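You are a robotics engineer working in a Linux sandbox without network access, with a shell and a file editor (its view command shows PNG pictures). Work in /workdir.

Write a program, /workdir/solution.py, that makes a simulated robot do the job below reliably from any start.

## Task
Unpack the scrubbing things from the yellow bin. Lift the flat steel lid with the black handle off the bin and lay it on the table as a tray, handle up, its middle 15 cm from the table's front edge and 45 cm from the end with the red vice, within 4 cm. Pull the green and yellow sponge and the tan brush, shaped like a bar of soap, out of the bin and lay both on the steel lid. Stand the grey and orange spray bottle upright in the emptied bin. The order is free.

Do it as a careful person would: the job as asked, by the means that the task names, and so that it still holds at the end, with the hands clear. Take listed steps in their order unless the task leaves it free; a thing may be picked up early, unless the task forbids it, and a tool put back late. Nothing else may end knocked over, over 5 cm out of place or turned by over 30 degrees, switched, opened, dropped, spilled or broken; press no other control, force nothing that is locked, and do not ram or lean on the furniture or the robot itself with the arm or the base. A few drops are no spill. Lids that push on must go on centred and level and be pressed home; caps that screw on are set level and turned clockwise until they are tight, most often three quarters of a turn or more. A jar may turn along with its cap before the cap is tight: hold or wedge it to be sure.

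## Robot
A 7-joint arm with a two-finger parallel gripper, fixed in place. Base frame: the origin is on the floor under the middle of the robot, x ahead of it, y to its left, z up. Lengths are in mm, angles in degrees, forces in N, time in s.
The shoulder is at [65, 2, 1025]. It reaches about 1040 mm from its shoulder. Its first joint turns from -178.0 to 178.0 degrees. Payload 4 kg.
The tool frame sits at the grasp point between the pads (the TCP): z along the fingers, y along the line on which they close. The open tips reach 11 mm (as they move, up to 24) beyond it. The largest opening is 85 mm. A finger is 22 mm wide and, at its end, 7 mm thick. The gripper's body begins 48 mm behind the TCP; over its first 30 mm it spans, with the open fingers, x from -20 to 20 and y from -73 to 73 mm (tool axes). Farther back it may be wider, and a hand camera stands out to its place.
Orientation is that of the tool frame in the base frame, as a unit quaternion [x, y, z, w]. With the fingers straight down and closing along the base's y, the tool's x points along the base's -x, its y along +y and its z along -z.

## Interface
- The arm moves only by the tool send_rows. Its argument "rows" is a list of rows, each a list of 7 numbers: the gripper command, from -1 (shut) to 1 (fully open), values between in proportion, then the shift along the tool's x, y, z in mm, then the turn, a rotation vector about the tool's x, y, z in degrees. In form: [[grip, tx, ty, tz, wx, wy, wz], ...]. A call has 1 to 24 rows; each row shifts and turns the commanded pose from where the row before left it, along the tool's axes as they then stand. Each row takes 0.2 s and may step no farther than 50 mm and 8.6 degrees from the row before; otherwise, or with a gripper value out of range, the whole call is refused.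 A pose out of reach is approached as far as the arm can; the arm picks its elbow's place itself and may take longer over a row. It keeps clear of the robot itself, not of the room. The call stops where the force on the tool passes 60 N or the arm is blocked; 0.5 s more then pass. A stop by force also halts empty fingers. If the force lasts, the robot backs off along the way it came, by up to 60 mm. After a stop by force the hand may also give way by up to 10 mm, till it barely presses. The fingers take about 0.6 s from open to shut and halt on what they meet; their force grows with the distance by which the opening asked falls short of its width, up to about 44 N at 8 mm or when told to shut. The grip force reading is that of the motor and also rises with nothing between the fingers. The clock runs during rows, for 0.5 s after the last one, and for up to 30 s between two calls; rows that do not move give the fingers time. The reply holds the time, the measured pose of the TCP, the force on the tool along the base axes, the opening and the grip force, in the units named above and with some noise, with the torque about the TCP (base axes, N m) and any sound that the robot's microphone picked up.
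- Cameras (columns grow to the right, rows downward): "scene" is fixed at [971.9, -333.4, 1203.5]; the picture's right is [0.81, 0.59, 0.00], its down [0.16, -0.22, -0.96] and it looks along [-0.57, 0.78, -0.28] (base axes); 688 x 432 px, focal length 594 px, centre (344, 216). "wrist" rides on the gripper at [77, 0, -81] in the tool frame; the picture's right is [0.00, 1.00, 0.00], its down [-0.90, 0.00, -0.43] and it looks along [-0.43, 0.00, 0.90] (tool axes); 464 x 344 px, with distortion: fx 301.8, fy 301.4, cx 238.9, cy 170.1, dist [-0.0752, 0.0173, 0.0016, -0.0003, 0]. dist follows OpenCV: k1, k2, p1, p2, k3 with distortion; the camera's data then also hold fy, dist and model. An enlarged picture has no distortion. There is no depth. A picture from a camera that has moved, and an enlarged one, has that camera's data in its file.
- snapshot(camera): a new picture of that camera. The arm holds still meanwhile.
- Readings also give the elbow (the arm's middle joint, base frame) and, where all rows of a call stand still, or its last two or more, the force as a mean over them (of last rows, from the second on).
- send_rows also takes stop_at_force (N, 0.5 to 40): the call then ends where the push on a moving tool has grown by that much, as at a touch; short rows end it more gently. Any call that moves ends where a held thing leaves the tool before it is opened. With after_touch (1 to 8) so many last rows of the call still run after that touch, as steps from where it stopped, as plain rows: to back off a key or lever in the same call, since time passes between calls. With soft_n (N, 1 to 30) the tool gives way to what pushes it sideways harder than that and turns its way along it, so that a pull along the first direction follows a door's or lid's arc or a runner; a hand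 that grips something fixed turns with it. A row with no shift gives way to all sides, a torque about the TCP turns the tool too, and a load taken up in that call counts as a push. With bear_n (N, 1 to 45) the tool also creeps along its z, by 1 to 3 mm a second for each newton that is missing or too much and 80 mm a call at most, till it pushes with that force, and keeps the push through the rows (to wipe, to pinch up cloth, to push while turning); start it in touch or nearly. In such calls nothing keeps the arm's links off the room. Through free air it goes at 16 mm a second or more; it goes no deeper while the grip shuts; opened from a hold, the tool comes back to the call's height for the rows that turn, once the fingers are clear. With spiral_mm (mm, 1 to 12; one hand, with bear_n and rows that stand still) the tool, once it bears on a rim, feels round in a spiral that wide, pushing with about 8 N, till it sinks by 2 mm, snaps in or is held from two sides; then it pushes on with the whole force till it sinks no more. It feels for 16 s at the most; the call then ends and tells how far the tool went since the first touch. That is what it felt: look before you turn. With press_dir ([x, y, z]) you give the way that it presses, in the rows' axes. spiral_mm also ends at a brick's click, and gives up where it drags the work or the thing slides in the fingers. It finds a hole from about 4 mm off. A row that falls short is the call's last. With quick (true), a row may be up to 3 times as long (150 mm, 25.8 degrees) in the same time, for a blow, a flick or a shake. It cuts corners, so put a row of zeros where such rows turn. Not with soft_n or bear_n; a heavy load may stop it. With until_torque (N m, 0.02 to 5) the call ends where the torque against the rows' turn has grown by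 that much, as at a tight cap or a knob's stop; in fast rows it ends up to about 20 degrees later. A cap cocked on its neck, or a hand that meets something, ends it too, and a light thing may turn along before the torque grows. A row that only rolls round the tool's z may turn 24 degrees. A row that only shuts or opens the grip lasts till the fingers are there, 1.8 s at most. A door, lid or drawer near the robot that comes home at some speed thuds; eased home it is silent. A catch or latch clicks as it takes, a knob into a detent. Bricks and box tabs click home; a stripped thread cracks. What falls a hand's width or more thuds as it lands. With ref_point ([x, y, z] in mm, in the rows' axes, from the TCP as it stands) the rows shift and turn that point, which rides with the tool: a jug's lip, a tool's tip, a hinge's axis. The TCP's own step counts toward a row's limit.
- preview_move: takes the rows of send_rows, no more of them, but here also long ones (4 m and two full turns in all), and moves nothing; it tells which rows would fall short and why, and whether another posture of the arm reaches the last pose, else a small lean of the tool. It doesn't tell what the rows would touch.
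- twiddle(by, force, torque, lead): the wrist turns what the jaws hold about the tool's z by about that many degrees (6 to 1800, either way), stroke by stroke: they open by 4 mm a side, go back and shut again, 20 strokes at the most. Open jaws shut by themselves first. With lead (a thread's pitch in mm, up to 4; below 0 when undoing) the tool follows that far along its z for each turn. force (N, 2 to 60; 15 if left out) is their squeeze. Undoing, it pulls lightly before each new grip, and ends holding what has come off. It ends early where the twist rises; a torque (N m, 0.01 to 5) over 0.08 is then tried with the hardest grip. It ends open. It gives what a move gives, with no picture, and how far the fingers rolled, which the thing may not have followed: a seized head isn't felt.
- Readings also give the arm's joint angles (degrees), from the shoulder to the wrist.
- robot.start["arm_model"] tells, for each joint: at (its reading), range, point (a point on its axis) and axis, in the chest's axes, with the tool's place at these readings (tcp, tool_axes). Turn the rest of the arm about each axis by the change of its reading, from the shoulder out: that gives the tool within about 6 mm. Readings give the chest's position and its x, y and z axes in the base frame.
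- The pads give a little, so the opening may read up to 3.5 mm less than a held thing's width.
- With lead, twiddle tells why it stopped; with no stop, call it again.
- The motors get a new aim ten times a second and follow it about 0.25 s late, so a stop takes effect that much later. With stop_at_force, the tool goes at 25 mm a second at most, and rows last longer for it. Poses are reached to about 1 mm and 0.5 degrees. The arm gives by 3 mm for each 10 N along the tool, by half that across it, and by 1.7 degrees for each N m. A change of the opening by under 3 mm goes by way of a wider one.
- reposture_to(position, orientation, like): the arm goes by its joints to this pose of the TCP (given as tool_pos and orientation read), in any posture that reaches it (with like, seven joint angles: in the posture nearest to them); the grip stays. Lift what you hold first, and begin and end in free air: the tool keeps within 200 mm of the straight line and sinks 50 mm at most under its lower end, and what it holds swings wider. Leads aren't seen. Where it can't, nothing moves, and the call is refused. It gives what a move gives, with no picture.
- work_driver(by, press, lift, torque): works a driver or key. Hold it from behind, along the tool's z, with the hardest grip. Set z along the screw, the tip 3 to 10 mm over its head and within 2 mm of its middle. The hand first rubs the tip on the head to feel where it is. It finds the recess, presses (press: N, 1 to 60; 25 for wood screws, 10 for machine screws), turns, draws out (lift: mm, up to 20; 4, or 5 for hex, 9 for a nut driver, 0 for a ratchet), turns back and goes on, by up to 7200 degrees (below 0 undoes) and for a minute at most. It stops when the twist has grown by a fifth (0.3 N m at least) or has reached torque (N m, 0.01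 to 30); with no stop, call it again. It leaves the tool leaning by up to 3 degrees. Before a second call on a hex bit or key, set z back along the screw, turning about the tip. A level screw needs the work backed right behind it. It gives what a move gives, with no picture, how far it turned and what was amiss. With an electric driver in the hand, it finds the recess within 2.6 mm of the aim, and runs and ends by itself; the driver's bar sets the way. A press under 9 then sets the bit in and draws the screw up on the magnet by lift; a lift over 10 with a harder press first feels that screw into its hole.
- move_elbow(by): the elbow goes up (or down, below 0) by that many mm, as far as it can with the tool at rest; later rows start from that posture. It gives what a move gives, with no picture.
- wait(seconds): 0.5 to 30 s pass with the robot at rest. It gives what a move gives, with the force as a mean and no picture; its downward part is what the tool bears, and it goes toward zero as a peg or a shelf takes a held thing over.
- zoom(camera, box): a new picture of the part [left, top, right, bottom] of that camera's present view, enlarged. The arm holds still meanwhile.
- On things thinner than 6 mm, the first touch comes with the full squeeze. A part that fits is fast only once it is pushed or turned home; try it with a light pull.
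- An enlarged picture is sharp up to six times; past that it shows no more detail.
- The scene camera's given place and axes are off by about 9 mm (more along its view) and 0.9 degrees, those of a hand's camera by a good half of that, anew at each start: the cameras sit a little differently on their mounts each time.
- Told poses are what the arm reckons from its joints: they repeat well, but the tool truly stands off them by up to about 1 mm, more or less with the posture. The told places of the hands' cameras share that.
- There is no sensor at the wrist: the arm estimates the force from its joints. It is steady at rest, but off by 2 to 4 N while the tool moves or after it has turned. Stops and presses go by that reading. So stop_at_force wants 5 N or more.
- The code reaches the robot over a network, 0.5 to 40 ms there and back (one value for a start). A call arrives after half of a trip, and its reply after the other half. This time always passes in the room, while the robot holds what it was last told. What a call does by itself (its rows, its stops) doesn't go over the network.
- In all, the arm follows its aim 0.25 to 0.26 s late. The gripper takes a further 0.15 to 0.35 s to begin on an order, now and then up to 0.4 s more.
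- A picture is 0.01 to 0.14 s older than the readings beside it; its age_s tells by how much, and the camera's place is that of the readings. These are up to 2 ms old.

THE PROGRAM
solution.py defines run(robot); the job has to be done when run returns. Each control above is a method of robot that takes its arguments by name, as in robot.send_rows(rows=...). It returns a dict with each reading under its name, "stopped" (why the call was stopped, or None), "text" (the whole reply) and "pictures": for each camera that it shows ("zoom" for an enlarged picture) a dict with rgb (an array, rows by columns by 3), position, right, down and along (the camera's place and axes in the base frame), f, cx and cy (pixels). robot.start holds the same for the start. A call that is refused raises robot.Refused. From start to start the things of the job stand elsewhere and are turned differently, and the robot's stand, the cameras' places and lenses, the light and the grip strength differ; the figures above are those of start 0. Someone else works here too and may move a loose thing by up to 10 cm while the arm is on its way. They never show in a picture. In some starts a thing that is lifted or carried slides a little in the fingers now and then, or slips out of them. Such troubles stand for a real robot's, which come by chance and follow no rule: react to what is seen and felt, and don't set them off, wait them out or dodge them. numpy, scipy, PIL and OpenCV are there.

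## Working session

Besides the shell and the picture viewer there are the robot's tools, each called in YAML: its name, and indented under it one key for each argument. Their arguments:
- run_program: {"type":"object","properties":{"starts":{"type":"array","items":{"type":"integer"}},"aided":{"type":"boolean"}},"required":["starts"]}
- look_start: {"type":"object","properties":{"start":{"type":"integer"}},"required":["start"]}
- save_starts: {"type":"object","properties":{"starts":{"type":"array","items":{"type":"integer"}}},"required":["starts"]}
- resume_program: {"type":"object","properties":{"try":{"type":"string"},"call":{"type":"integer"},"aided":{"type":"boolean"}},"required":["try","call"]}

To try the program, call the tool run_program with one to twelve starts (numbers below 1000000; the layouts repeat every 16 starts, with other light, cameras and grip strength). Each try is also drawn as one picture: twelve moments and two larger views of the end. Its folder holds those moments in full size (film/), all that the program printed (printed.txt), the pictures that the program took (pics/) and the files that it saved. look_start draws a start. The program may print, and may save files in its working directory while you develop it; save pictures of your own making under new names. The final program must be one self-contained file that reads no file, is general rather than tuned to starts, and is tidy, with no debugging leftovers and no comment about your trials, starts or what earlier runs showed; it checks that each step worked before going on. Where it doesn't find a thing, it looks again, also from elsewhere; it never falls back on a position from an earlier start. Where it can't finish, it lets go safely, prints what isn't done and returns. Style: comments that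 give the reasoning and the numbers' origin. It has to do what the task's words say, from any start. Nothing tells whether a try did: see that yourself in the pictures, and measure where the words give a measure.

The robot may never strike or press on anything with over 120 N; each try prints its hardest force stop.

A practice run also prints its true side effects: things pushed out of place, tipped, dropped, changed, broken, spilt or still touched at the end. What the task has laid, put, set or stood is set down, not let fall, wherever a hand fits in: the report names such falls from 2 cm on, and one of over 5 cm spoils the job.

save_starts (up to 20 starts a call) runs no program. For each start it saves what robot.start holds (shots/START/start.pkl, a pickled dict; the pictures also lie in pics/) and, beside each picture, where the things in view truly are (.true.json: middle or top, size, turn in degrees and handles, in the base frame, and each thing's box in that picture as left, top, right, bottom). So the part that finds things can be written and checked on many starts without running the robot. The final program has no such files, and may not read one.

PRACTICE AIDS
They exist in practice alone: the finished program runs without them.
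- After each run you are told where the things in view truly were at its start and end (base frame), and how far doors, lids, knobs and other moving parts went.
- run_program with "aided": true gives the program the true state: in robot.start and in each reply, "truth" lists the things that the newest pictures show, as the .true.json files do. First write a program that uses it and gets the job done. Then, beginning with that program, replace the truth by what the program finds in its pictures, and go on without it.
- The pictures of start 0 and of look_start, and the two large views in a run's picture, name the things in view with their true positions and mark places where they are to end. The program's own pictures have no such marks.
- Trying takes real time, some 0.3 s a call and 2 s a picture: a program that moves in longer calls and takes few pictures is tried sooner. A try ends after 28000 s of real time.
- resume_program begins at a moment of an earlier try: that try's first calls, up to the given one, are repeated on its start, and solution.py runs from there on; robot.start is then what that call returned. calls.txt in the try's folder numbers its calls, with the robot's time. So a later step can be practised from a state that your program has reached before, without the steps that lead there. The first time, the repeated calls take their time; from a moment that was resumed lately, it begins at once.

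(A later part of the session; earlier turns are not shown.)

```bash
cd /workdir; grep -B8 -A3 'arm was blocked' runs/019_start1/out.txt | grep -v ' pic ' | cut -c1-330 | head -16; grep -l 'blocked' runs/01[3-9]*/out.txt
```

```text
  #191 t=426.7 find/find/look/travel/hmove [285.6, 414.5, 1128.8] F [0.8, -1.7, -0.4] w 85.3 0.1 [114  46 116  86 -58 100  49]  
    locate bin 760 0.75 (307 457 z760 y223 p0 r0) true ([306.0, 458.0, 822.0], -47.0)
  #193 t=430.7 find/search/look/travel/hmove [394.9, 353.0, 1209.9] F [-1.3, -0.8, -2.6] w 85.3 0.1 [ 96  35 106  68 -50 103  36]  
  #195 t=443.8 find/search/examine/examine/look/travel/hmove [464.3, 205.6, 1103.6] F [0.4, -0.7, -1.9] w 85.3 0.0 [ 33  30  58  91 -65 108 129]  
  #197 t=446.8 find/search/examine/examine/look/travel/hmove [389.1, 275.2, 1102.8] F [-1.1, -3.6, -1.3] w 85.3 0.2 [107  30 126 126 -76  82 103] stopped in row 8: the arm was blocked; the commanded pose is now the measured one 
Looking again: stopped in row 8: the arm was blocked; the commanded pose is now the measured one.
  #198 t=447.6 unwind/travel/hmove [388.2, 275.5, 1139.3] F [0.4, -2.3, -1.7] w 85.3 0.1 [106  33 131 120 -75  89  98]  
  #199 REPOSTURE [458.1, 334.4, 1140.5] [41 15  2 74  0 73  0] 
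  #200 t=458.0 find/look/travel/hmove [144.1, 577.5, 1130.1] F [0.0, -1.4, -1.1] w 85.3 0.1 [ 72  25 -16  62   8  75  -5]  
runs/019_start1/out.txt
```

```bash
cd /workdir && ls && ls dev tmp runs | head -120 && wc -l dev/*.py && cat dev/build.sh
```

```text
dev
pics
runs
shots
solution.py
start0
tmp
dev:
a1.py
base.py
build.sh
drop.py
drop_old.py
e1.py
e2.py
e3.py
ev.sh
main.py
main_013.py
main_014.py
main_019.py
mont.py
p1.py
sh.py
sum.py
t1.py
tail.py
v1.py

runs:
002_start1
003_start0
004_start0
005_start7
006_start0
007_start0
008_start1
008_start2
008_start3
008_start4
008_start5
008_start6
009_start1
010_start1
011_start0
011_start8
012_start0
012_start1
012_start4
012_start8
013_start1
013_start10
013_start2
013_start3
013_start5
013_start6
013_start7
013_start9
014_start11
014_start12
014_start13
014_start14
014_start15
014_start18
014_start2
014_start26
015_start0
015_start4
016_start0
016_start4
017_start10
017_start12
017_start13
017_start2
018_start100
018_start101
018_start102
018_start103
018_start104
018_start105
018_start107
018_start110
019_start1
019_start11
019_start3
019_start6

tmp:
a.png
b.png
bottle_cases.pkl
bottle_poses.pkl
c.py
col.py
col2.py
crop.py
e10.py
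e11.py
e12.py
e13.py
e14.py
e15.py
e16.py
e17.py
e18.py
e19.py
e20.py
e21.py
e22.py
e23.py
e24.py
ed.py
ed1.py
ed2.py
ex.py
g.py
g0.png
g1.png
g2.png
g3.png
h.py
j.py
m16.py
mc.py
o1.txt
o2.txt
pl.py
   314 dev/a1.py
    60 dev/base.py
    45 dev/drop.py
    32 dev/drop_old.py
    20 dev/e1.py
    42 dev/e2.py
    17 dev/e3.py
  1419 dev/main.py
   995 dev/main_013.py
  1043 dev/main_014.py
  1407 dev/main_019.py
    14 dev/mont.py
    84 dev/p1.py
     7 dev/sh.py
    13 dev/sum.py
    54 dev/t1.py
    74 dev/tail.py
   186 dev/v1.py
  5826 total
#!/bin/bash
cd /workdir
if [ "$1" = clean ]; then cp dev/main.py solution.py; else cat dev/main.py dev/tail.py > solution.py; fi
if [ "$1" = drop ]; then echo "SEED = $2; DROPS = dict($3)" >> solution.py; cat dev/drop.py >> solution.py; fi
python3 -c "import ast;ast.parse(open('/workdir/solution.py').read())" && wc -l solution.py
```

```bash
cd /workdir && sed -n 1,420p dev/main.py
```

```text
"""Unpack the yellow bin: lid onto the table, brush and sponge onto the lid, bottle into the bin.

The work goes in rounds.  Each round looks at the things afresh and moves the first one that
is not where it belongs, so the same look checks the step before and notices whatever has
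slipped or been moved.  Lengths are in mm, angles in degrees, forces in N.
"""
from collections import Counter, namedtuple
from contextlib import suppress
from itertools import product, takewhile

import cv2
import numpy as np
from scipy.optimize import least_squares, minimize
from scipy.spatial.transform import Rotation

UP = np.array([0., 0., 1.])
TABLE = 760                      # height of the table top
RIM, FLOOR = 125, 4              # heights of the bin's rim and of its inner floor
FROM_FRONT, FROM_END = 150, 450  # where the task wants the lid's middle

# Where a thing is: its middle on the plan, the height of its lowest point, the heading of its x axis and,
# if it has fallen, how it is tipped about its y and x axes.
Place = namedtuple('Place', 'xy z yaw pitch roll', defaults=(0, 0))
# A tool pose: the TCP, the heading of the tool's x, the fingers' lean toward it, their roll about it.
Pose = namedtuple('Pose', 'p yaw lean roll', defaults=(0,))
# An obstacle: an upright column on a rectangle.
Block = namedtuple('Block', 'xy yaw length width top')


class Setback(Exception):
    """A step did not go as planned; the things have to be looked at again."""


# ---------------------------------------------------------------- geometry

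def wrap(angle):
    return (angle + 180) % 360 - 180


def heading(angle):
    return np.array([np.cos(np.radians(angle)), np.sin(np.radians(angle))])


def bearing(vector):
    return np.degrees(np.arctan2(vector[1], vector[0]))


def distance(a, b):
    return np.linalg.norm(np.subtract(a, b))


def spin(yaw):
    c, s = heading(yaw)
    return np.array([[c, -s, 0], [s, c, 0], [0, 0, 1]])


def to_world(place, points):
    return np.asarray(points) @ spin(place.yaw).T + (*place.xy, place.z)


def to_local(place, points):
    return (np.asarray(points) - (*place.xy, place.z)) @ spin(place.yaw)


def tool_axes(pose):
    (c, s), (a, b) = heading(pose.roll), heading(pose.lean)
    return spin(pose.yaw) @ np.array([[a, 0, b], [-s * b, -c, s * a], [c * b, -s, -c * a]])


def pose_of(p, axes):
    return Pose(p, wrap(bearing(axes[:, 1]) + 90), bearing((-axes[2, 2], axes[2, 0])),
                -np.degrees(np.arcsin(np.clip(axes[2, 1], -1, 1))))


def on_tool(pose, points):
    return pose.p + np.asarray(points) @ tool_axes(pose).T


def raised(pose, by):
    return pose._replace(p=pose.p + by * UP)


def backed(pose, by):
    return pose._replace(p=on_tool(pose, (0, 0, -by)))


def polyline(corners, step=6):
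    corners = np.array(corners, float)
    return np.vstack([np.linspace(a, b, int(distance(a, b) / step) + 2) for a, b in zip(corners, corners[1:])])


def prism(x0, x1, width, z0, z1, radius=0, y=0):
    """The corners of an upright box whose standing edges are rounded."""
    arc = radius * np.array([heading(a) for a in range(0, 360, 30)])
    plan = np.vstack([(x, y + side * (width / 2 - radius)) + arc
                      for x in (x0 + radius, x1 - radius) for side in (-1, 1)])
    plan = cv2.convexHull(plan.astype('f4'))[:, 0]
    return np.vstack([np.c_[plan, np.full(len(plan), z)] for z in (z0, z1)])


def slab(width, *outline):
    """The corners of a flat solid with that outline in x and z."""
    return np.array([(x, side * width / 2, z) for x, z in outline for side in (-1, 1)])


def gaps(points, block):
    """How far each point is from the block; below 0 inside it."""
    out = abs((points[..., :2] - block.xy) @ spin(block.yaw)[:2, :2]) - (block.length / 2, block.width / 2)
    x, y, z = out[..., 0], out[..., 1], points[..., 2] - block.top
    outside = np.sqrt(np.maximum(x, 0) ** 2 + np.maximum(y, 0) ** 2 + np.maximum(z, 0) ** 2)
    return outside + np.minimum(np.maximum(np.maximum(x, y), z), 0)


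def clearances(points, blocks):
    return np.array([gaps(points, block).min() for block in blocks] or [1e3])


# ---------------------------------------------------------------- the things and the hand

# size:    length, width and height of what it stands on and takes up
# columns: its solid parts, as (x, y, length, width, height)
# body:    its bulk, as a convex solid
# parts:   its coloured parts, as convex solids
# marks:   colour, x and z of the spots from which a search starts
# period:  the turn after which it looks the same
# sure:    the outline agreement (1 is perfect) from which a match is believed
# All sizes are the things' own, in their own axes.
Thing = namedtuple('Thing', 'size columns body parts marks period sure')
THINGS = {
    'lid': Thing((262, 168, 3), [(0, 0, 262, 168, 3), (0, 0, 86, 10, 31)], prism(-131, 131, 168, 0, 3),
                 [('black', prism(-36, 36, 7, 23, 30, 3)), ('black', prism(-42, -35, 7, 3, 25, 3)),
                  ('black', prism(35, 42, 7, 3, 25, 3))], [('black', 0, 22)], 180, 0.6),
    # x points to the low front wall; the back wall has a ledge that juts inward.
    'bin': Thing((235, 150, RIM), [(0, 73, 235, 4, RIM), (0, -73, 235, 4, RIM), (114, 68, 5, 14, RIM),
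                                   (114, -68, 5, 14, RIM), (-109, 0, 17, 150, RIM), (114, 0, 7, 150, 69)],
                 prism(-118, 117, 150, 0, RIM),
                 [('yellow', prism(-113, 115, 144, 0, 69)), ('yellow', prism(-118, -101, 148, 69, RIM)),
                  ('yellow', prism(-118, 117, 4, 69, RIM, y=72)), ('yellow', prism(-118, 117, 4, 69, RIM, y=-72))],
                 [('yellow', 0, 100)], 360, 0.5),
    'brush': Thing((95, 36, 34), [(0, 0, 95, 36, 34)], prism(-47, 47, 36, 0, 34, 12),
                   [('tan', prism(-47, 47, 35, 15, 33, 12)), ('bristly', prism(-41, 41, 28, 1, 15, 6))],
                   [('tan', 0, 24)], 180, 0.5),
    'sponge': Thing((90, 60, 32), [(0, 0, 90, 60, 32)], prism(-45, 45, 60, 0, 32, 8),
                    [('green', prism(-45, 45, 60, 25, 31, 8)), ('yellow', prism(-45, 45, 60, 0, 25, 8))],
                    [('green', 0, 28), ('yellow', 0, 12)], 180, 0.5),
    # The origin is on the neck's axis and x points along the nozzle.  Parts: collar, stem, nozzle,
    # the trigger's two limbs, head, its tail, neck, shoulder.
    'bottle': Thing((86, 52, 225), [(0, 0, 86, 52, 125), (9, 0, 96, 34, 225)], prism(-43, 43, 52, 0, 88, 25),
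                    [('orange', prism(-16, 16, 32, 165, 183, 16)), ('orange', prism(-10, 10, 20, 183, 195, 10)),
                     ('orange', prism(42, 55, 17, 204, 221)),
                     ('orange', slab(13, (30, 201), (37, 202), (44, 178), (39, 178))),
                     ('orange', slab(13, (39, 178), (44, 178), (42, 157), (38, 157))),
                     ('white', slab(23, (-27, 222), (41, 224), (41, 204), (10, 196), (-20, 194))),
                     ('white', slab(23, (-27, 222), (-32, 216), (-39, 186), (-34, 183), (-20, 194))),
                     ('grey', prism(-13, 13, 26, 138, 165, 13)),
                     ('grey', np.vstack([prism(-40, 40, 50, 72, 88, 24), prism(-14, 14, 28, 137, 138, 14)]))],
                    [('orange', 49, 213), ('orange', 0, 176)], 360, 0.3),
}
HULLS = {name: np.vstack([thing.body] + [points for _, points in thing.parts]) for name, thing in THINGS.items()}
SCRUBBERS = ('brush', 'sponge')
ORDER = ('lid', *SCRUBBERS, 'bottle')
# The (pitch, roll) from which the search for a fallen thing starts; a fit makes up the 25 degrees between them.
TIPS = {'bin': [(0, 0)], 'lid': list(product((-35, 0, 35), (-45, 0, 45))),
        'bottle': list(product((-60, -30, 0, 30, 60), range(-90, 91, 30))),
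        **dict.fromkeys(SCRUBBERS, list(product((-45, 0, 45), (0, 90, 180, -90))))}

# How each is held: the opening on the way to it, the opening asked when shut, the least and the most that the
# opening reads with it in the grip.  The pads give by up to 3.5 mm, and the sponge is squeezed by a quarter.
Grip = namedtuple('Grip', 'open shut least most')
GRIPS = {'lid': Grip(34, 0, 4, 14), 'brush': Grip(52, 0, 28, 41), 'sponge': Grip(76, 38, 30, 63),
         'bottle': Grip(70, 0, 19, 36)}


def tipped(place):
    return bool(place.pitch or place.roll)


def frame(name, place):
    """The thing's origin and axes."""
    (a, b), (c, s) = heading(place.pitch), heading(place.roll)
    axes = spin(place.yaw) @ np.array([[a, b * s, b * c], [0, c, -s], [-b, a * s, a * c]])
    x, y = place.xy - axes[:2, 2] * THINGS[name].size[2] / 2
    return np.array([x, y, place.z - (HULLS[name] @ axes[2]).min()]), axes


def on_thing(name, place, points):
    origin, axes = frame(name, place)
    return origin + np.asarray(points) @ axes.T


def anchored(name, mark, point, *angles):
    """The place in which the thing, turned by those angles, has its mark at the point."""
    shift = point - on_thing(name, Place(np.zeros(2), 0, *angles), mark)
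    return Place(shift[:2], shift[2], *angles)


def flattened(place):
    """The place with the thing lying on its nearest flat side."""
    return place._replace(pitch=0, roll=wrap(90 * round(place.roll / 90)))


def moved(name, pose, old, new):
    """Where a hand that holds the thing goes with it from the old place to the new."""
    (start, before), (end, after) = frame(name, old), frame(name, new)
    turn = after @ before.T
    return pose_of(end + turn @ (pose.p - start), turn @ tool_axes(pose))


def bounds(name, place):
    """The block that the thing takes up."""
    if not tipped(place):
        return Block(place.xy, place.yaw, *THINGS[name].size[:2], place.z + THINGS[name].size[2])
    points = to_local(place, on_thing(name, place, HULLS[name]))
    low, high = points.min(0), points.max(0)
    return Block(to_world(place, (low + high) / 2)[:2], place.yaw, *(high - low)[:2], place.z + high[2])


def columns(name, place):
    if tipped(place):
        return [bounds(name, place)]
    return [Block(to_world(place, (x, y, 0))[:2], place.yaw, length, width, place.z + height)
            for x, y, length, width, height in THINGS[name].columns]


def footprint(name, place):
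    block = bounds(name, place)
    x, y = block.length / 2, block.width / 2
    corners = [(x, y, 0), (x, -y, 0), (-x, -y, 0), (-x, y, 0), (x, y, 0)]
    return to_world(place._replace(xy=block.xy), polyline(corners, 10))


def as_held(name, place, grasp):
    """The place into which the closing pads bring a light thing: square to them and midway between them."""
    if name not in SCRUBBERS:
        return place
    along = heading(grasp.yaw)
    return Place(grasp.p[:2] + along * ((place.xy - grasp.p[:2]) @ along), place.z,
                 place.yaw + wrap(2 * (grasp.yaw - place.yaw)) / 2, place.pitch, flattened(place).roll)


def grip_for(name, place):
    """A thing that has fallen is less well known, and may show the fingers another side."""
    grip = GRIPS[name]
    if not tipped(place):
        return grip
    if name not in SCRUBBERS:
        return grip._replace(open=54, most=grip.most + 8)
    share = bounds(name, flattened(place)).width / THINGS[name].size[1]
    return Grip(min(85, bounds(name, place).width + 24), grip.shut * share, grip.least * share, grip.most + 8)


def inset(points, name, place):
    """How far the outermost of the points lies inside that thing's outline on the plan."""
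    return (np.array(THINGS[name].size[:2]) / 2 - abs(to_local(place, points)[..., :2])).min()


def tip_reach(opening):
    """The tips stand 11 mm past the TCP when open and swing out to 24 mm as they shut."""
    return 24 - 13 * (opening / 85) ** 2.4


def tips_at(point, opening, *angles):
    """The pose that has the fingertips centred over the point, and their lowest corner level with it."""
    pose, reach = Pose(np.zeros(3), *angles), tip_reach(opening)
    tips = on_tool(pose, np.array(list(product((-11, 11), (-opening / 2 - 7, opening / 2 + 7), [reach]))))
    return pose._replace(p=point - np.r_[tips.mean(0)[:2], tips[:, 2].min()])


def hand_points(opening):
    """Points on the hand's skin, in tool axes: fingers, knuckles, camera and other fittings, wrist."""
    tip, half = tip_reach(opening), opening / 2
    finger = polyline([(half, tip), (half + 7, tip), (half + 13, tip - 20), (half + 13, tip - 36)])
    knuckles = polyline([(half + 13, tip - 36), (half + 31, tip - 42), (68, -78), (68, -88)])
    fittings = [(13, [(38, -112), (66, -91), (90, -80), (99, -104)]), (18, [(-36, -82), (-56, -82), (-56, -122)]),
                (45, [(38, -140), (76, -140), (76, -165)])]
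    points = [(x, y, z) for x in (-11, 0, 11) for y, z in finger]
    points += [(x, y, z) for x in (-18, 0, 18) for y, z in knuckles]
    points += [(x, y, z) for y, outline in fittings for x, z in polyline(outline)]
    points += [(*heading(a) * (39 if z > -170 else 47), z) for z in range(-100, -320, -35) for a in range(0, 181, 30)]
    return np.vstack([points, np.multiply(points, (1, -1, 1))])


def finger_solids(opening):
    """Convex solids that enclose, with 4 mm to spare, what the wrist camera sees of the fingers."""
    tip, half = tip_reach(opening) + 4, opening / 2 - 4
    finger = [(half, tip), (half + 15, tip), (half + 21, tip - 24), (half + 21, tip - 46), (half, tip - 46)]
    knuckle = [(half, tip - 38), (half + 39, tip - 40), (72, -70), (8, -70)]
    return [np.array([(x, side * y, z) for x in (-depth, depth) for y, z in outline])
            for side in (-1, 1) for depth, outline in ((15, finger), (22, knuckle))]


# ---------------------------------------------------------------- seeing

# Hue, its spread, least and most saturation, once the table top is balanced to grey.  The brush
# has a hue of about 31, the bottle's plastic 35 and the bin 46; the limits lie halfway between.
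COLOURS = {'yellow': (54, 15.5, 0.2, 2), 'tan': (26, 12, 0.16, 0.64), 'orange': (28, 13, 0.42, 2),
           'green': (135, 45, 0.2, 2), 'red': (0, 14, 0.42, 2)}


def tint(pixels):
    """The usual tint of those pixels that are neither dark nor washed out."""
    pixels = pixels.reshape(-1, 3).astype(float)
    pixels = pixels[(pixels.min(1) > 50) & (pixels.max(1) < 245)]
    return np.median(pixels / pixels[:, 1:2], axis=0)


class Picture:
    """A picture with its camera's geometry, and a mask of the pixels that show the work freely."""

    def __init__(self, shot, cast, mount=np.zeros(6)):
        self.raw = shot['rgb']
        self.told = np.array(shot['position']), np.array([shot['right'], shot['down'], shot['along']]).T
        self.lens = np.array([[shot['f'], 0, shot['cx']], [0, shot.get('fy', shot['f']), shot['cy']], [0, 0, 1.]])
        self.dist = np.array(shot.get('dist', np.zeros(5)), float)
        self.free = np.ones(self.raw.shape[:2], 'f4')
        self.balance(cast)
        self.remount(mount)

    def balance(self, cast):
        self.rgb, self.maps = (self.raw / cast / 255).astype('f4'), {}

    def remount(self, mount):
        """Correct the told camera pose by a shift and a turn in the camera's own axes."""
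        p, axes = self.told
        self.p = p + axes @ mount[:3]
        self.axes = axes @ Rotation.from_rotvec(mount[3:], degrees=True).as_matrix()

    def project(self, points):
        q = (points - self.p) @ self.axes
        # The lens model holds near the picture only; points far off it are just kept outside.
        x, y = (np.clip(q[..., i] / np.maximum(q[..., 2], 1), -1.6, 1.6) for i in (0, 1))
        k1, k2, p1, p2, k3 = self.dist
        r = x * x + y * y
        gain = 1 + r * (k1 + r * (k2 + r * k3)) + 2 * (p1 * y + p2 * x)
        return np.stack([x * gain + p2 * r, y * gain + p1 * r], -1) * self.lens.diagonal()[:2] + self.lens[:2, 2]

    def rays(self, pixels):
        flat = cv2.undistortPoints(np.array(pixels, float).reshape(-1, 1, 2), self.lens, self.dist)[:, 0]
        return np.c_[flat, np.ones(len(flat))] @ self.axes.T

    def on_plane(self, pixels, point, normal=UP):
        """Where the pixels' rays come down on the plane through the point."""
        rays = self.rays(pixels)
        return self.p + rays * ((point - self.p) @ normal) / np.minimum(rays @ normal, -1e-3)[:, None]

    def sample(self, image, grid):
        return cv2.remap(image, self.project(grid).astype('f4'), None, cv2.INTER_LINEAR)

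    def hide(self, solid):
        cv2.fillConvexPoly(self.free, cv2.convexHull(self.project(solid).astype('i4')), 0)

    def hide_walls(self, bin_place, point):
        """Hide those faces of the bin's walls that stand between the camera and the point."""
        eye, there = to_local(bin_place, [self.p, point])
        rays = self.rays(np.indices(self.free.shape)[::-1].reshape(2, -1).T) @ spin(bin_place.yaw)
        for axis, at, top in ((0, -118, RIM), (0, -98, RIM), (0, 112, 72), (1, -69, RIM), (1, 69, RIM),
                              (1, -76, RIM), (1, 76, RIM)):
            if (eye[axis] - at) * (there[axis] - at) < 0:
                far = (at - eye[axis]) / (rays[:, axis] + 1e-9)
                x, y, z = (eye + far[:, None] * rays).T
                self.free[((far > 0) & (abs(x) < 121) & (abs(y) < 78) & (z < top)).reshape(self.free.shape)] = 0

    def colour(self, name):
        """For each pixel, from -1 (surely not) to 1 (surely), whether it has that colour."""
        if name not in self.maps:
            hue, saturation, value = cv2.split(cv2.cvtColor(cv2.GaussianBlur(self.rgb, (0, 0), 0.8), cv2.COLOR_RGB2HSV))
            red, _, blue = cv2.split(cv2.GaussianBlur(self.rgb, (0, 0), 1.2))
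            # The bottle's plastic is 7 to 10 % bluer than the wood, the floor only 3 to 4 %.
            bluer = (blue - red) / (value + 0.02)
            cool = (bluer - 0.04) / 0.03
            light = value / np.percentile(value, 70)
            if name == 'black':  # thin, and much darker than what is round it
                around = cv2.morphologyEx(value, cv2.MORPH_CLOSE, np.ones((41, 41)))
                tests = [(0.6 - value / (around + 1e-3)) / 0.15, -self.colour('green')]
            elif name == 'bristly':  # light and dark within a few pixels, which a plain edge is not
                most, least = (cv2.morphologyEx(value, way, np.ones((7, 7))) for way in (cv2.MORPH_CLOSE, cv2.MORPH_OPEN))
                tests = [(cv2.blur(1 - least / (most + 1e-3), (5, 5)) - 0.09) / 0.05, -self.colour('tan')]
            elif name == 'white':
                tests = [np.maximum(cool, (self.raw.min(2) - 240.) / 8), (light - 0.58) / 0.1]
            elif name == 'grey':
                tests = [cool + 0.3, (0.44 - abs(light - 0.66)) / 0.1, (0.3 - saturation) / 0.05]
            elif name == 'wood':
                tests = [-bluer / 0.06, (0.25 - saturation) / 0.05, (light - 0.35) / 0.1]
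            else:
                middle, spread, least, most = COLOURS[name]
                tests = [(spread - abs(wrap(hue - middle))) / 4, (saturation - least) / 0.08,
                         (most - saturation) / 0.08, (value - 0.06) / 0.04]
            self.maps[name] = np.clip(np.min(tests, axis=0), -1, 1).astype('f4')
        return self.maps[name]

    def blobs(self, colour, z):
        """The patches of a colour, if they lie at height z: (area in mm2, xy), the largest first."""
        count, _, stats, middles = cv2.connectedComponentsWithStats((self.colour(colour) * self.free > 0).astype('u1'))
        if count < 2:
            return []
        points = self.on_plane(middles[1:], z * UP)
        areas = stats[1:, cv2.CC_STAT_AREA] * ((points - self.p) @ self.axes[:, 2] / self.lens[0, 0]) ** 2
        return [(areas[i], points[i, :2]) for i in np.argsort(-areas) if distance(points[i], self.p) < 2500]

    def outline_match(self, name, place, band):
        """Draw the thing, and test a band of pixels on both sides of each colour's outline.

        Returns the weight that agrees less that which does not, the weight in view, and all of it.
        """
        origin, axes = frame(name, place)
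        # Far parts first; the sparse bristles hide nothing.
        solids = sorted(((colour, origin + points @ axes.T) for colour, points in THINGS[name].parts),
                        key=lambda solid: (solid[0] != 'bristly', -distance(solid[1].mean(0), self.p)))
        drawn = [(colour, self.project(points)) for colour, points in solids]
        pixels = np.vstack([points for _, points in drawn]).astype(int)
        low, high = pixels.min(0) - 2 * band, pixels.max(0) + 2 * band
        if (high < 0).any() or (low > self.free.shape[::-1]).any():
            return np.zeros(3)
        hulls = [(colour, cv2.convexHull(((points - low) * 16).astype('i4'))) for colour, points in drawn]

        def crop(image):
            return cv2.warpAffine(image, np.c_[np.eye(2), -low], tuple(high - low), flags=cv2.INTER_NEAREST)

        total, free = np.zeros(3), crop(self.free)
        for wanted in {colour for colour, _ in hulls}:
```

```bash
cd /workdir && sed -n 420,860p dev/main.py
```

```text
        for wanted in {colour for colour, _ in hulls}:
            mask = np.zeros(free.shape, 'u1')
            for colour, hull in hulls:
                cv2.fillConvexPoly(mask, hull, 255 * (colour == wanted), cv2.LINE_AA, 4)
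            mask, seen = mask.astype('f4') / 255, crop(self.colour(wanted))
            # Narrow shadows look like bristles, so these have less say.
            weight = (mask - cv2.blur(mask, (2 * band + 1, 2 * band + 1))) * (0.35 if wanted == 'bristly' else 1)
            # The sponge's yellow has no outline against the bin's.
            if not (name == 'sponge' and wanted == 'yellow' and (np.minimum(weight, 0) * seen).sum() < 0):
                total += (weight * free * seen).sum(), abs(weight * free).sum(), abs(weight).sum()
        return total

    def share_in_view(self, name, place):
        _, in_view, whole = self.outline_match(name, place, 6)
        return in_view / (whole + 1)


def agreement(name, place, pictures, band=6):
    """How well the outlines agree, up to 1.  A match that is partly hidden counts for less."""
    match, in_view, whole = np.sum([picture.outline_match(name, place, band) for picture in pictures], axis=0)
    return match / (np.sqrt(in_view * whole) + 10)


def settle(name, place, pictures, steps=(8, 4, 2, 1, 0.5)):
    """Shift and turn the place, in ever smaller steps, till the outlines agree best."""
    lever = max(abs(points[:, 0]).max() for _, points in THINGS[name].parts)
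    for step in steps:
        band = int(max(6, 1.5 * step))
        best = agreement(name, place, pictures, band)
        for _ in range(12):
            tries = [place._replace(xy=place.xy + step * heading(place.yaw + a)) for a in range(0, 360, 90)]
            tries += [place._replace(yaw=place.yaw + np.degrees(side * step / lever)) for side in (-1, 1)]
            scores = [agreement(name, tried, pictures, band) for tried in tries]
            if max(scores) <= best:
                break
            best, place = max(scores), tries[np.argmax(scores)]
    return best, place


def settle_freely(name, place, pictures):
    """Let the height and the tilt vary too.  That takes pictures from several sides."""
    middle = THINGS[name].parts[0][1].mean(0)
    x = np.r_[on_thing(name, place, middle), place[2:]]

    def place_at(x):
        free = anchored(name, middle, x[:3], *x[3:])
        return free._replace(z=max(free.z, TABLE))

    for step, band in ((12, 12), (6, 6), (3, 6)):
        simplex = x + step * np.vstack([np.zeros(6), np.diag((1, 1, 1, 1, 1, 1.5))])
        fit = minimize(lambda x: -agreement(name, place_at(x), pictures, band), x, method='Nelder-Mead',
                       options=dict(initial_simplex=simplex, maxfev=150))
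        x = fit.x
    return -fit.fun, place_at(np.r_[x[:3], wrap(x[3:])])


def best_first(scored):
    return sorted(scored, key=lambda entry: -entry[0])


def refine(name, place, pictures, free=False):
    """The best match near the place: (score, place)."""
    if name != 'lid':
        return (settle_freely if free else settle)(name, place, pictures)
    # A cable can look like the handle, but has no plate round it.
    if not free:
        return fit_plate(pictures, place, LEVEL)[:2]
    _, place = settle_freely(name, place, pictures)
    bar = on_thing(name, place, (0, 0, 26))  # the thin handle says little about the roll round it
    rolled = [anchored(name, (0, 0, 26), bar, place.yaw, place.pitch, place.roll + by) for by in range(-24, 25, 6)]
    return best_first(fit_plate(pictures, start, ASLANT)[:2] for start in rolled)[0]


def truly_aslant(name, free, flat):
    """Whether the free match is to be believed over the flat one.  It always fits a little better."""
    (free_score, aslant), (score, level) = free, flat
    tilt = abs(wrap(np.subtract(aslant[3:], level[3:]))).max()
    higher = np.subtract(*(on_thing(name, place, THINGS[name].parts[0][1].mean(0))[2] for place in (aslant, level)))
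    return score < THINGS[name].sure or free_score > score + 0.04 and (tilt > 10 or higher > 7)


def candidates(name, pictures, z, tips=((0, 0),)):
    """Rough matches of a thing that rests at height z, tipped by one of those (pitch, roll); the best first."""
    thing, starts, picks = THINGS[name], [], []
    for (colour, x, height), picture, tip in product(thing.marks, pictures, tips):
        level = on_thing(name, Place(np.zeros(2), z, 0, *tip), (x, 0, height))[2]
        for area, xy in picture.blobs(colour, level)[:12]:
            if area > 60:
                turned = [anchored(name, (x, 0, height), np.r_[xy, level], yaw, *tip)._replace(z=z)
                          for yaw in range(0, thing.period, 15)]
                scored = best_first((agreement(name, place, [picture], 12), place) for place in turned)
                starts += [(agreement(name, place, pictures, 12), place) for _, place in scored[:4]]
    for score, place in best_first(settle(name, place, pictures, (16, 8, 4))
                                   for _, place in best_first(starts)[:12 + len(tips)]):
        if all(distance(place.xy, other.xy) > 10 or abs(wrap(np.subtract(place[2:], other[2:]))).max() > 15
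               for _, other in picks):
            picks.append((score, place))
    return picks


def locate(name, pictures, z, believed=None):
    """The best match of a thing that stands at height z, or lies there as it is believed to: (score, place)."""
    picks = [place for _, place in candidates(name, pictures, z)[:4]]
    if name == 'bin' and picks:  # only the notch tells its front from its back
        picks.append(picks[0]._replace(yaw=picks[0].yaw + 180))
    if believed:
        picks.append(flattened(believed)._replace(z=z))
    return best_first([refine(name, place, pictures) for place in picks] + [(0, None)])[0]


def plate_rim(place, grown=0):
    """Points along the edge of the lid's plate, their outward normals, and the plate's own normal."""
    length, width, thickness = THINGS['lid'].size
    points, normals = [], []
    for side in (-1, 1):
        for x in np.arange(8 - length / 2, length / 2 - 7, 6):
            points.append((x, side * (width / 2 + grown), thickness))
            normals.append((0, side, 0))
        for y in np.arange(6 - width / 2, width / 2 - 5, 6):
            points.append((side * (length / 2 + grown), y, thickness))
            normals.append((side, 0, 0))
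    origin, axes = frame('lid', place)
    return origin + points @ axes.T, normals @ axes.T, axes[:, 2]


def rim_edges(picture, place, reach):
    """The sharpest change of tone within reach of each rim point: its pixel, which points have one, which show."""
    points, normals, up = plate_rim(place)
    lines = points[:, None] + np.arange(-reach - 1, reach + 1.1, 0.5)[:, None] * normals[:, None]
    tones = np.mean([picture.sample(picture.rgb, lines + k * np.cross(up, normals)[:, None]) for k in (-2, 0, 2)], 0)
    jumps = np.linalg.norm(tones[:, 4:] - tones[:, :-4], axis=2)
    sharpest = jumps.argmax(1)
    showing = picture.sample(picture.free, lines).min(1) > 0.99
    found = showing & (jumps.max(1) > 0.025) & (sharpest > 0) & (sharpest < jumps.shape[1] - 1)
    return picture.project(lines[np.arange(len(lines)), sharpest + 2])[found], found, showing


# How far each unknown of a plate fit may be off: x, y, z, yaw, pitch, roll, the widening of the plate by blur,
# and the shift and the turn of the camera's mount.  The mount is about 5 mm and half a degree off in all,
# mostly along its view; till that is known, it makes the plate seem higher or lower.
LEVEL = (20, 20, 4, 10, 0, 0, 1)
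ASLANT = (20, 20, 20, 10, 10, 10, 1)
CALIBRATING = (20, 20, 0, 10, 0, 0, 1, 3, 3, 4, 0.3, 0.3, 0.3)


def fit_plate(pictures, place, spread):
    """Fit the plate's outline to edges, as bare steel has no colour of its own.

    The camera's mount can be fitted too: its error moves with the hand and the lid does not, so
    views from several sides tell the two apart.
    Returns the share of the visible rim that has an edge within 1.5 mm, the place and the mount.
    """
    guess = np.r_[frame('lid', place)[0], place[2:], np.zeros(len(spread) - 6)]

    def unpack(offsets):
        x = guess + offsets * spread
        return anchored('lid', (0, 0, 0), x[:3], *x[3:6]), x[6], x[7:]

    def misses(offsets):
        lid, grown, mount = unpack(offsets)
        points, normals, up = plate_rim(lid, grown)
        out = []
        for picture, (pixels, found, _) in zip(pictures, edges):
            if len(mount):
                picture.remount(mount)
            if found.any():
                out += list(((picture.on_plane(pixels, points[0], up) - points[found]) * normals[found]).sum(1))
        return np.array(out)

    fit = np.zeros(len(spread))
    for reach in (12, 6, 3):
        edges = [rim_edges(picture, unpack(fit)[0], reach) for picture in pictures]
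        cap = reach / 4  # so that stray edges have little say
        fit = least_squares(lambda x: np.r_[cap * np.tanh(misses(x) / cap) / 1.3, x], fit).x
        close = (abs(misses(fit)) < 1.5).sum()
    lid, _, mount = unpack(fit)
    showing = sum(edge[2].sum() for edge in edges)
    return close / max(showing, 80), lid if tipped(lid) else lid._replace(z=place.z), mount


def table_edge(pictures, origin, normal, offsets, span):
    """The line across which the wood begins, going along the normal from the origin.

    Returns the length over which that is seen, and the offset.  Offsets are 3 mm apart, and span
    lists the places along the line, 20 mm apart.
    """
    grid = to_world(Place(origin, TABLE, normal), np.stack(np.broadcast_arrays(offsets[:, None], span, 0), -1))
    seen = sum(picture.sample(picture.free, grid) for picture in pictures)
    wood = sum(picture.sample(picture.free * picture.colour('wood'), grid) for picture in pictures)
    wood /= np.maximum(seen, 0.01)
    steps = np.zeros(len(offsets))
    for k in range(1, 7):
        both = (seen[2 * k:] > 0.5) & (seen[:-2 * k] > 0.5)
        steps[k:-k] += (np.clip(2 * (wood[2 * k:] - wood[:-2 * k]), -1, 1) * both).sum(1) * 20 / 6
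    return steps.max(), offsets[steps.argmax()]


def front_edge(pictures, origin, normals, offsets):
    """The best such line of several headings: the length seen, and a place on it that heads into the table."""
    span = np.arange(-1000, 1001, 20)
    length, offset, normal = max((*table_edge(pictures, origin, a, offsets, span), a) for a in normals)
    return length, Place(origin + offset * heading(normal), TABLE, normal)


# ---------------------------------------------------------------- moving

class Arm:
    """Straight moves of the tool, and what the arm can reach."""

    def __init__(self, robot):
        self.robot, self.state, self.grip = robot, robot.start, 1.0
        self.shoulder = np.array([60., 0., 1025.])

    @property
    def opening(self):
        return self.state['gripper_width']

    @property
    def pose(self):
        return pose_of(np.array(self.state['tool_pos']), Rotation.from_quat(self.state['orientation']).as_matrix())

    def azimuth(self, point):
        return bearing(point[:2] - self.shoulder[:2])

    def wound_up(self):
        """With the elbow on top the first joint points at the hand.  Far from that, its stop comes near."""
        return abs(wrap(self.state['joint angles'][0] - self.azimuth(self.pose.p))) > 75

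    def reaches(self, pose):
        """The wrist's centre is 310 behind the TCP, and the links to it are 421 and 314 long.

        The limits keep the elbow bent, the wrist ahead of the robot's body, its bend under 112 and its
        roll off its stops.
        """
        fingers = tool_axes(pose)[:, 2]
        line = pose.p - 310 * fingers - self.shoulder
        span, azimuth = np.linalg.norm(line), self.azimuth(pose.p)
        ahead = line[:2] @ heading(azimuth) > 100 and (line[0] > -10 or abs(line[1]) > 350)
        if not (ahead and 300 < span < 718 and -130 < wrap(pose.yaw - azimuth) < 150):
            return False
        slope = np.arcsin(line[2] / span) - np.arccos((span ** 2 + 314 ** 2 - 421 ** 2) / (2 * span * 314))
        forearm = np.r_[heading(bearing(line)) * np.cos(slope), np.sin(slope)]
        return forearm @ fingers > np.cos(np.radians(112))

    def between(self, a, b, shares):
        """Poses on the line from a to b.  The hand turns the way that does not wind up the wrist."""
        at_a, at_b = self.azimuth(a.p), self.azimuth(b.p)
        turn = wrap(at_b - at_a) + wrap(b.yaw - at_b) - wrap(a.yaw - at_a)
        return [Pose(a.p + s * (b.p - a.p), a.yaw + s * turn, a.lean + s * (b.lean - a.lean),
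                     a.roll + s * (b.roll - a.roll)) for s in shares]

    def send(self, rows, **options):
        try:
            self.state = self.robot.send_rows(rows=np.array(rows, float).tolist(), **options)
        except self.robot.Refused as why:
            raise Setback(f'the move was refused ({why})') from why
        return self.state['stopped']

    def move(self, goal, speed=200, **options):
        """Go straight to the goal at that many mm/s.  Returns why it stopped short, or None."""
        last = self.pose
        turn = np.linalg.norm(np.subtract(self.between(last, goal, [1])[0][1:], last[1:]))
        # A row takes 0.2 s and may turn by 8.6 degrees.  Longer moves ease in and out.
        count = int(np.ceil(max(distance(goal.p, last.p) / (0.2 * speed), turn / min(8, speed / 22), 0.1)))
        steps = np.array([1.] * count if options or count < 2 else [0.3, 0.7] + [1.] * (count - 1) + [0.7, 0.3])
        rows = []
        for pose in self.between(last, goal, np.cumsum(steps) / steps.sum()):
            back = tool_axes(last).T
            rows.append([self.grip, *back @ (pose.p - last.p),
                         *Rotation.from_matrix(back @ tool_axes(pose)).as_rotvec(degrees=True)])
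            last = pose
        for first in range(0, len(rows), 24):
            stopped = self.send(rows[first:first + 24], **options)
            if stopped:
                return stopped
        return None

    def is_at(self, goal, within=6):
        turn = Rotation.from_matrix(tool_axes(self.pose).T @ tool_axes(goal)).magnitude()
        return distance(goal.p, self.pose.p) < within and np.degrees(turn) < within / 2

    def go(self, goal, speed=200):
        """A move on which nothing should be met or lost.  Returns whether the hand got there.

        An elbow that has drifted sideways runs the wrist into its stops, so it is raised for a second try.
        """
        for again in (False, True):
            if again:
                self.state = self.robot.move_elbow(by=400)
            stopped = self.move(goal, speed)
            if stopped:
                raise Setback(stopped)
            if self.is_at(goal):
                return True
        return False

    def swing_home(self, z):
        """Go by the joints to a pose at height z with the elbow on top.  The hand may sink by 50 mm on the way."""
        azimuth = float(np.clip(self.azimuth(self.pose.p), -60, 60))
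        home = Pose(np.r_[self.shoulder[:2] + 520 * heading(azimuth), z], azimuth, 18)
        with suppress(self.robot.Refused):  # nothing has moved then
            self.state = self.robot.reposture_to(position=home.p.tolist(), like=[azimuth, 15, 0, 80, 0, 70, 0],
                                                 orientation=Rotation.from_matrix(tool_axes(home)).as_quat().tolist())

    def feel(self, goal, force):
        """Creep to the goal.  Returns how far short of it the hand was held up.

        The force reading wanders by up to 4 N, so a touch counts only if a second try gets no farther.
        """
        short = np.inf
        while self.move(goal, 22, stop_at_force=force):
            short, before = distance(goal.p, self.pose.p), short
            if short > before - 3:
                break
        return distance(goal.p, self.pose.p)

    def open_to(self, opening):
        """The fingers start up to 0.75 s late, so wait till they have come to rest."""
        self.grip = np.clip(opening / 42.5 - 1, -1, 1)
        for _ in range(4):
            before = self.opening
            self.send([[self.grip, 0, 0, 0, 0, 0, 0]] * 3)
            if abs(self.opening - opening) < 1.5 or abs(self.opening - before) < 0.5:
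                break


# ---------------------------------------------------------------- the job

class Job:
    def __init__(self, robot):
        self.robot, self.arm = robot, Arm(robot)
        self.cast, self.mount = np.ones(3), np.zeros(6)
        self.at = {}          # where each thing was last seen or left
        self.fixtures = []    # further obstacles
        self.goal = None      # the lid's place on the table
        self.load = np.zeros((0, 3))  # points of the held thing, in tool axes
        self.failed = []      # poses that the hand did not get to
        self.fallen = set()   # things that left the fingers and have not been set down since
        self.bottle_seen = False
        self.grip = None      # how the thing in hand is held
        self.tries = Counter()
        self.undone = list(ORDER)

    # ---- getting about

    def obstacles(self, *but):
        return self.fixtures + [block for name, place in self.at.items() if name not in but
                                for block in columns(name, place)]

    def hazards(self):
        """The odds and ends on the table are under 70 mm high; the bottle may be anywhere till it is seen."""
        return self.obstacles() + [Block(np.zeros(2), 0, 4e3, 4e3, TABLE + (70 if self.bottle_seen else 230))]

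    def lifted(self, pose, z):
        """The pose brought up to height z, and drawn in toward the shoulder till it is in reach."""
        inward = -np.r_[heading(self.arm.azimuth(pose.p)), 0]
        high = raised(pose, max(0, z - pose.p[2]))
        poses = (high._replace(p=high.p + k * inward) for k in range(0, 300, 10))
        return next((q for q in poses if self.arm.reaches(q)), pose)

    def travel(self, goal, speed=200):
        """Go by the lowest route that keeps 30 mm from everything, or no less than its ends do.

        Returns whether the hand got there.
        """
        arm, start = self.arm, self.arm.pose
        skin, blocks = np.vstack([hand_points(arm.opening), self.load]), self.hazards()
        needed = np.minimum(30, np.minimum(*(clearances(on_tool(end, skin), blocks) for end in (start, goal))) - 2)
        # A load also rises late or sinks early where it can, as it is safest low down.
        level_parts = [(0, 1)] + [(0, 0.5), (0, 0.7), (0.3, 1), (0.5, 1)] * bool(len(self.load))
        routes = [[start, goal]] + [[start, *(self.lifted(q, z) for q in arm.between(start, goal, shares)), goal]
                                    for z in max(start.p[2], goal.p[2]) + np.arange(0, 300, 30) for shares in level_parts]

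        def cost(route):
            legs = list(zip(route, route[1:]))
            way = [q for a, b in legs for q in arm.between(a, b, np.linspace(0, 1, 20))]
            shortfall = (needed - clearances(np.array([on_tool(q, skin) for q in way]), blocks)).max()
            unreached = sum(not arm.reaches(q) for q in way) / 10
            return max(0, shortfall) + unreached + sum(distance(a.p, b.p) * (a.p[2] + b.p[2] - 2 * TABLE) for a, b in legs) / 1e5

        return all(arm.is_at(pose, 3) or arm.go(pose, speed) for pose in min(routes, key=cost)[1:])

    def unwind(self):
        """Left to itself, the elbow can drift till the arm is in its own way.  Reset it, above the bottle."""
        self.travel(self.lifted(self.arm.pose, TABLE + 380))
        if self.arm.pose.p[2] > TABLE + 300:  # the bottle's 225, the tips' 24 and the 50 that the hand may sink
            self.arm.swing_home(TABLE + 380)

    def get_to(self, pose):
        """Travel with the hand empty, if need be from a fresh posture."""
        if not self.arm.wound_up() and self.travel(pose):
            return True
        self.unwind()
        return self.travel(pose)

    def viewpoint(self, target, away, slant=0, turn=0):
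        """A pose from which the camera sees the target from about that far, slanting off the vertical.

        The camera sits at (77, 0, -81).  The middle of its view above the fingers is 18 degrees off their line.
        """
        azimuth, skin, blocks = self.arm.azimuth(target), hand_points(85), self.hazards()
        sight = np.r_[-heading(18)[1], 0, heading(18)[0]]

        def cost(steeper, inward, aside, farther):
            return abs(steeper) + inward / 8 + abs(aside) / 2.5 + farther / 4

        options = product(range(-slant // 2, 49 - slant, 4), (0, 30, 60, 90), range(-100, 101, 20), (0, 60, 120))
        for steeper, inward, aside, farther in sorted(options, key=lambda option: cost(*option)):
            pose = Pose(np.zeros(3), azimuth + turn + aside, 18 + slant + steeper)
            camera = on_tool(pose, (away + farther) * sight + (77, 0, -81))
            pose = pose._replace(p=target - camera - np.r_[inward * heading(azimuth), 0])
            if self.arm.reaches(pose) and clearances(on_tool(pose, skin), blocks).min() > 25:
                return pose
        return None

    # ---- looking

    def picture(self):
        picture = Picture(self.robot.snapshot(camera='wrist')['pictures']['wrist'], self.cast, self.mount)
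        for solid in finger_solids(self.arm.opening) + [self.load] * bool(len(self.load)):
            picture.hide(on_tool(self.arm.pose, solid))
        return picture

    def look(self, xy, z, *views):
        """Pictures of a point, one for each (distance, slant, turn) that is in reach."""
        pictures = []
        for view in views:
            pose = self.viewpoint(np.r_[xy, z], *view)
            if pose:
                self.get_to(pose)
                if self.arm.grip < 1:
                    self.arm.open_to(85)
                pictures.append(self.picture())
        return pictures

    def sweep(self, azimuths):
        """Overviews from 600 mm above the table, each some 70 degrees wide.  The arm cannot fold back past 90."""
        pictures = []
        for azimuth in np.unique(np.clip(azimuths, -88, 88)):
            self.get_to(Pose(np.r_[self.arm.shoulder[:2] + 380 * heading(azimuth), TABLE + 490], azimuth, 48))
            pictures.append(self.picture())
```

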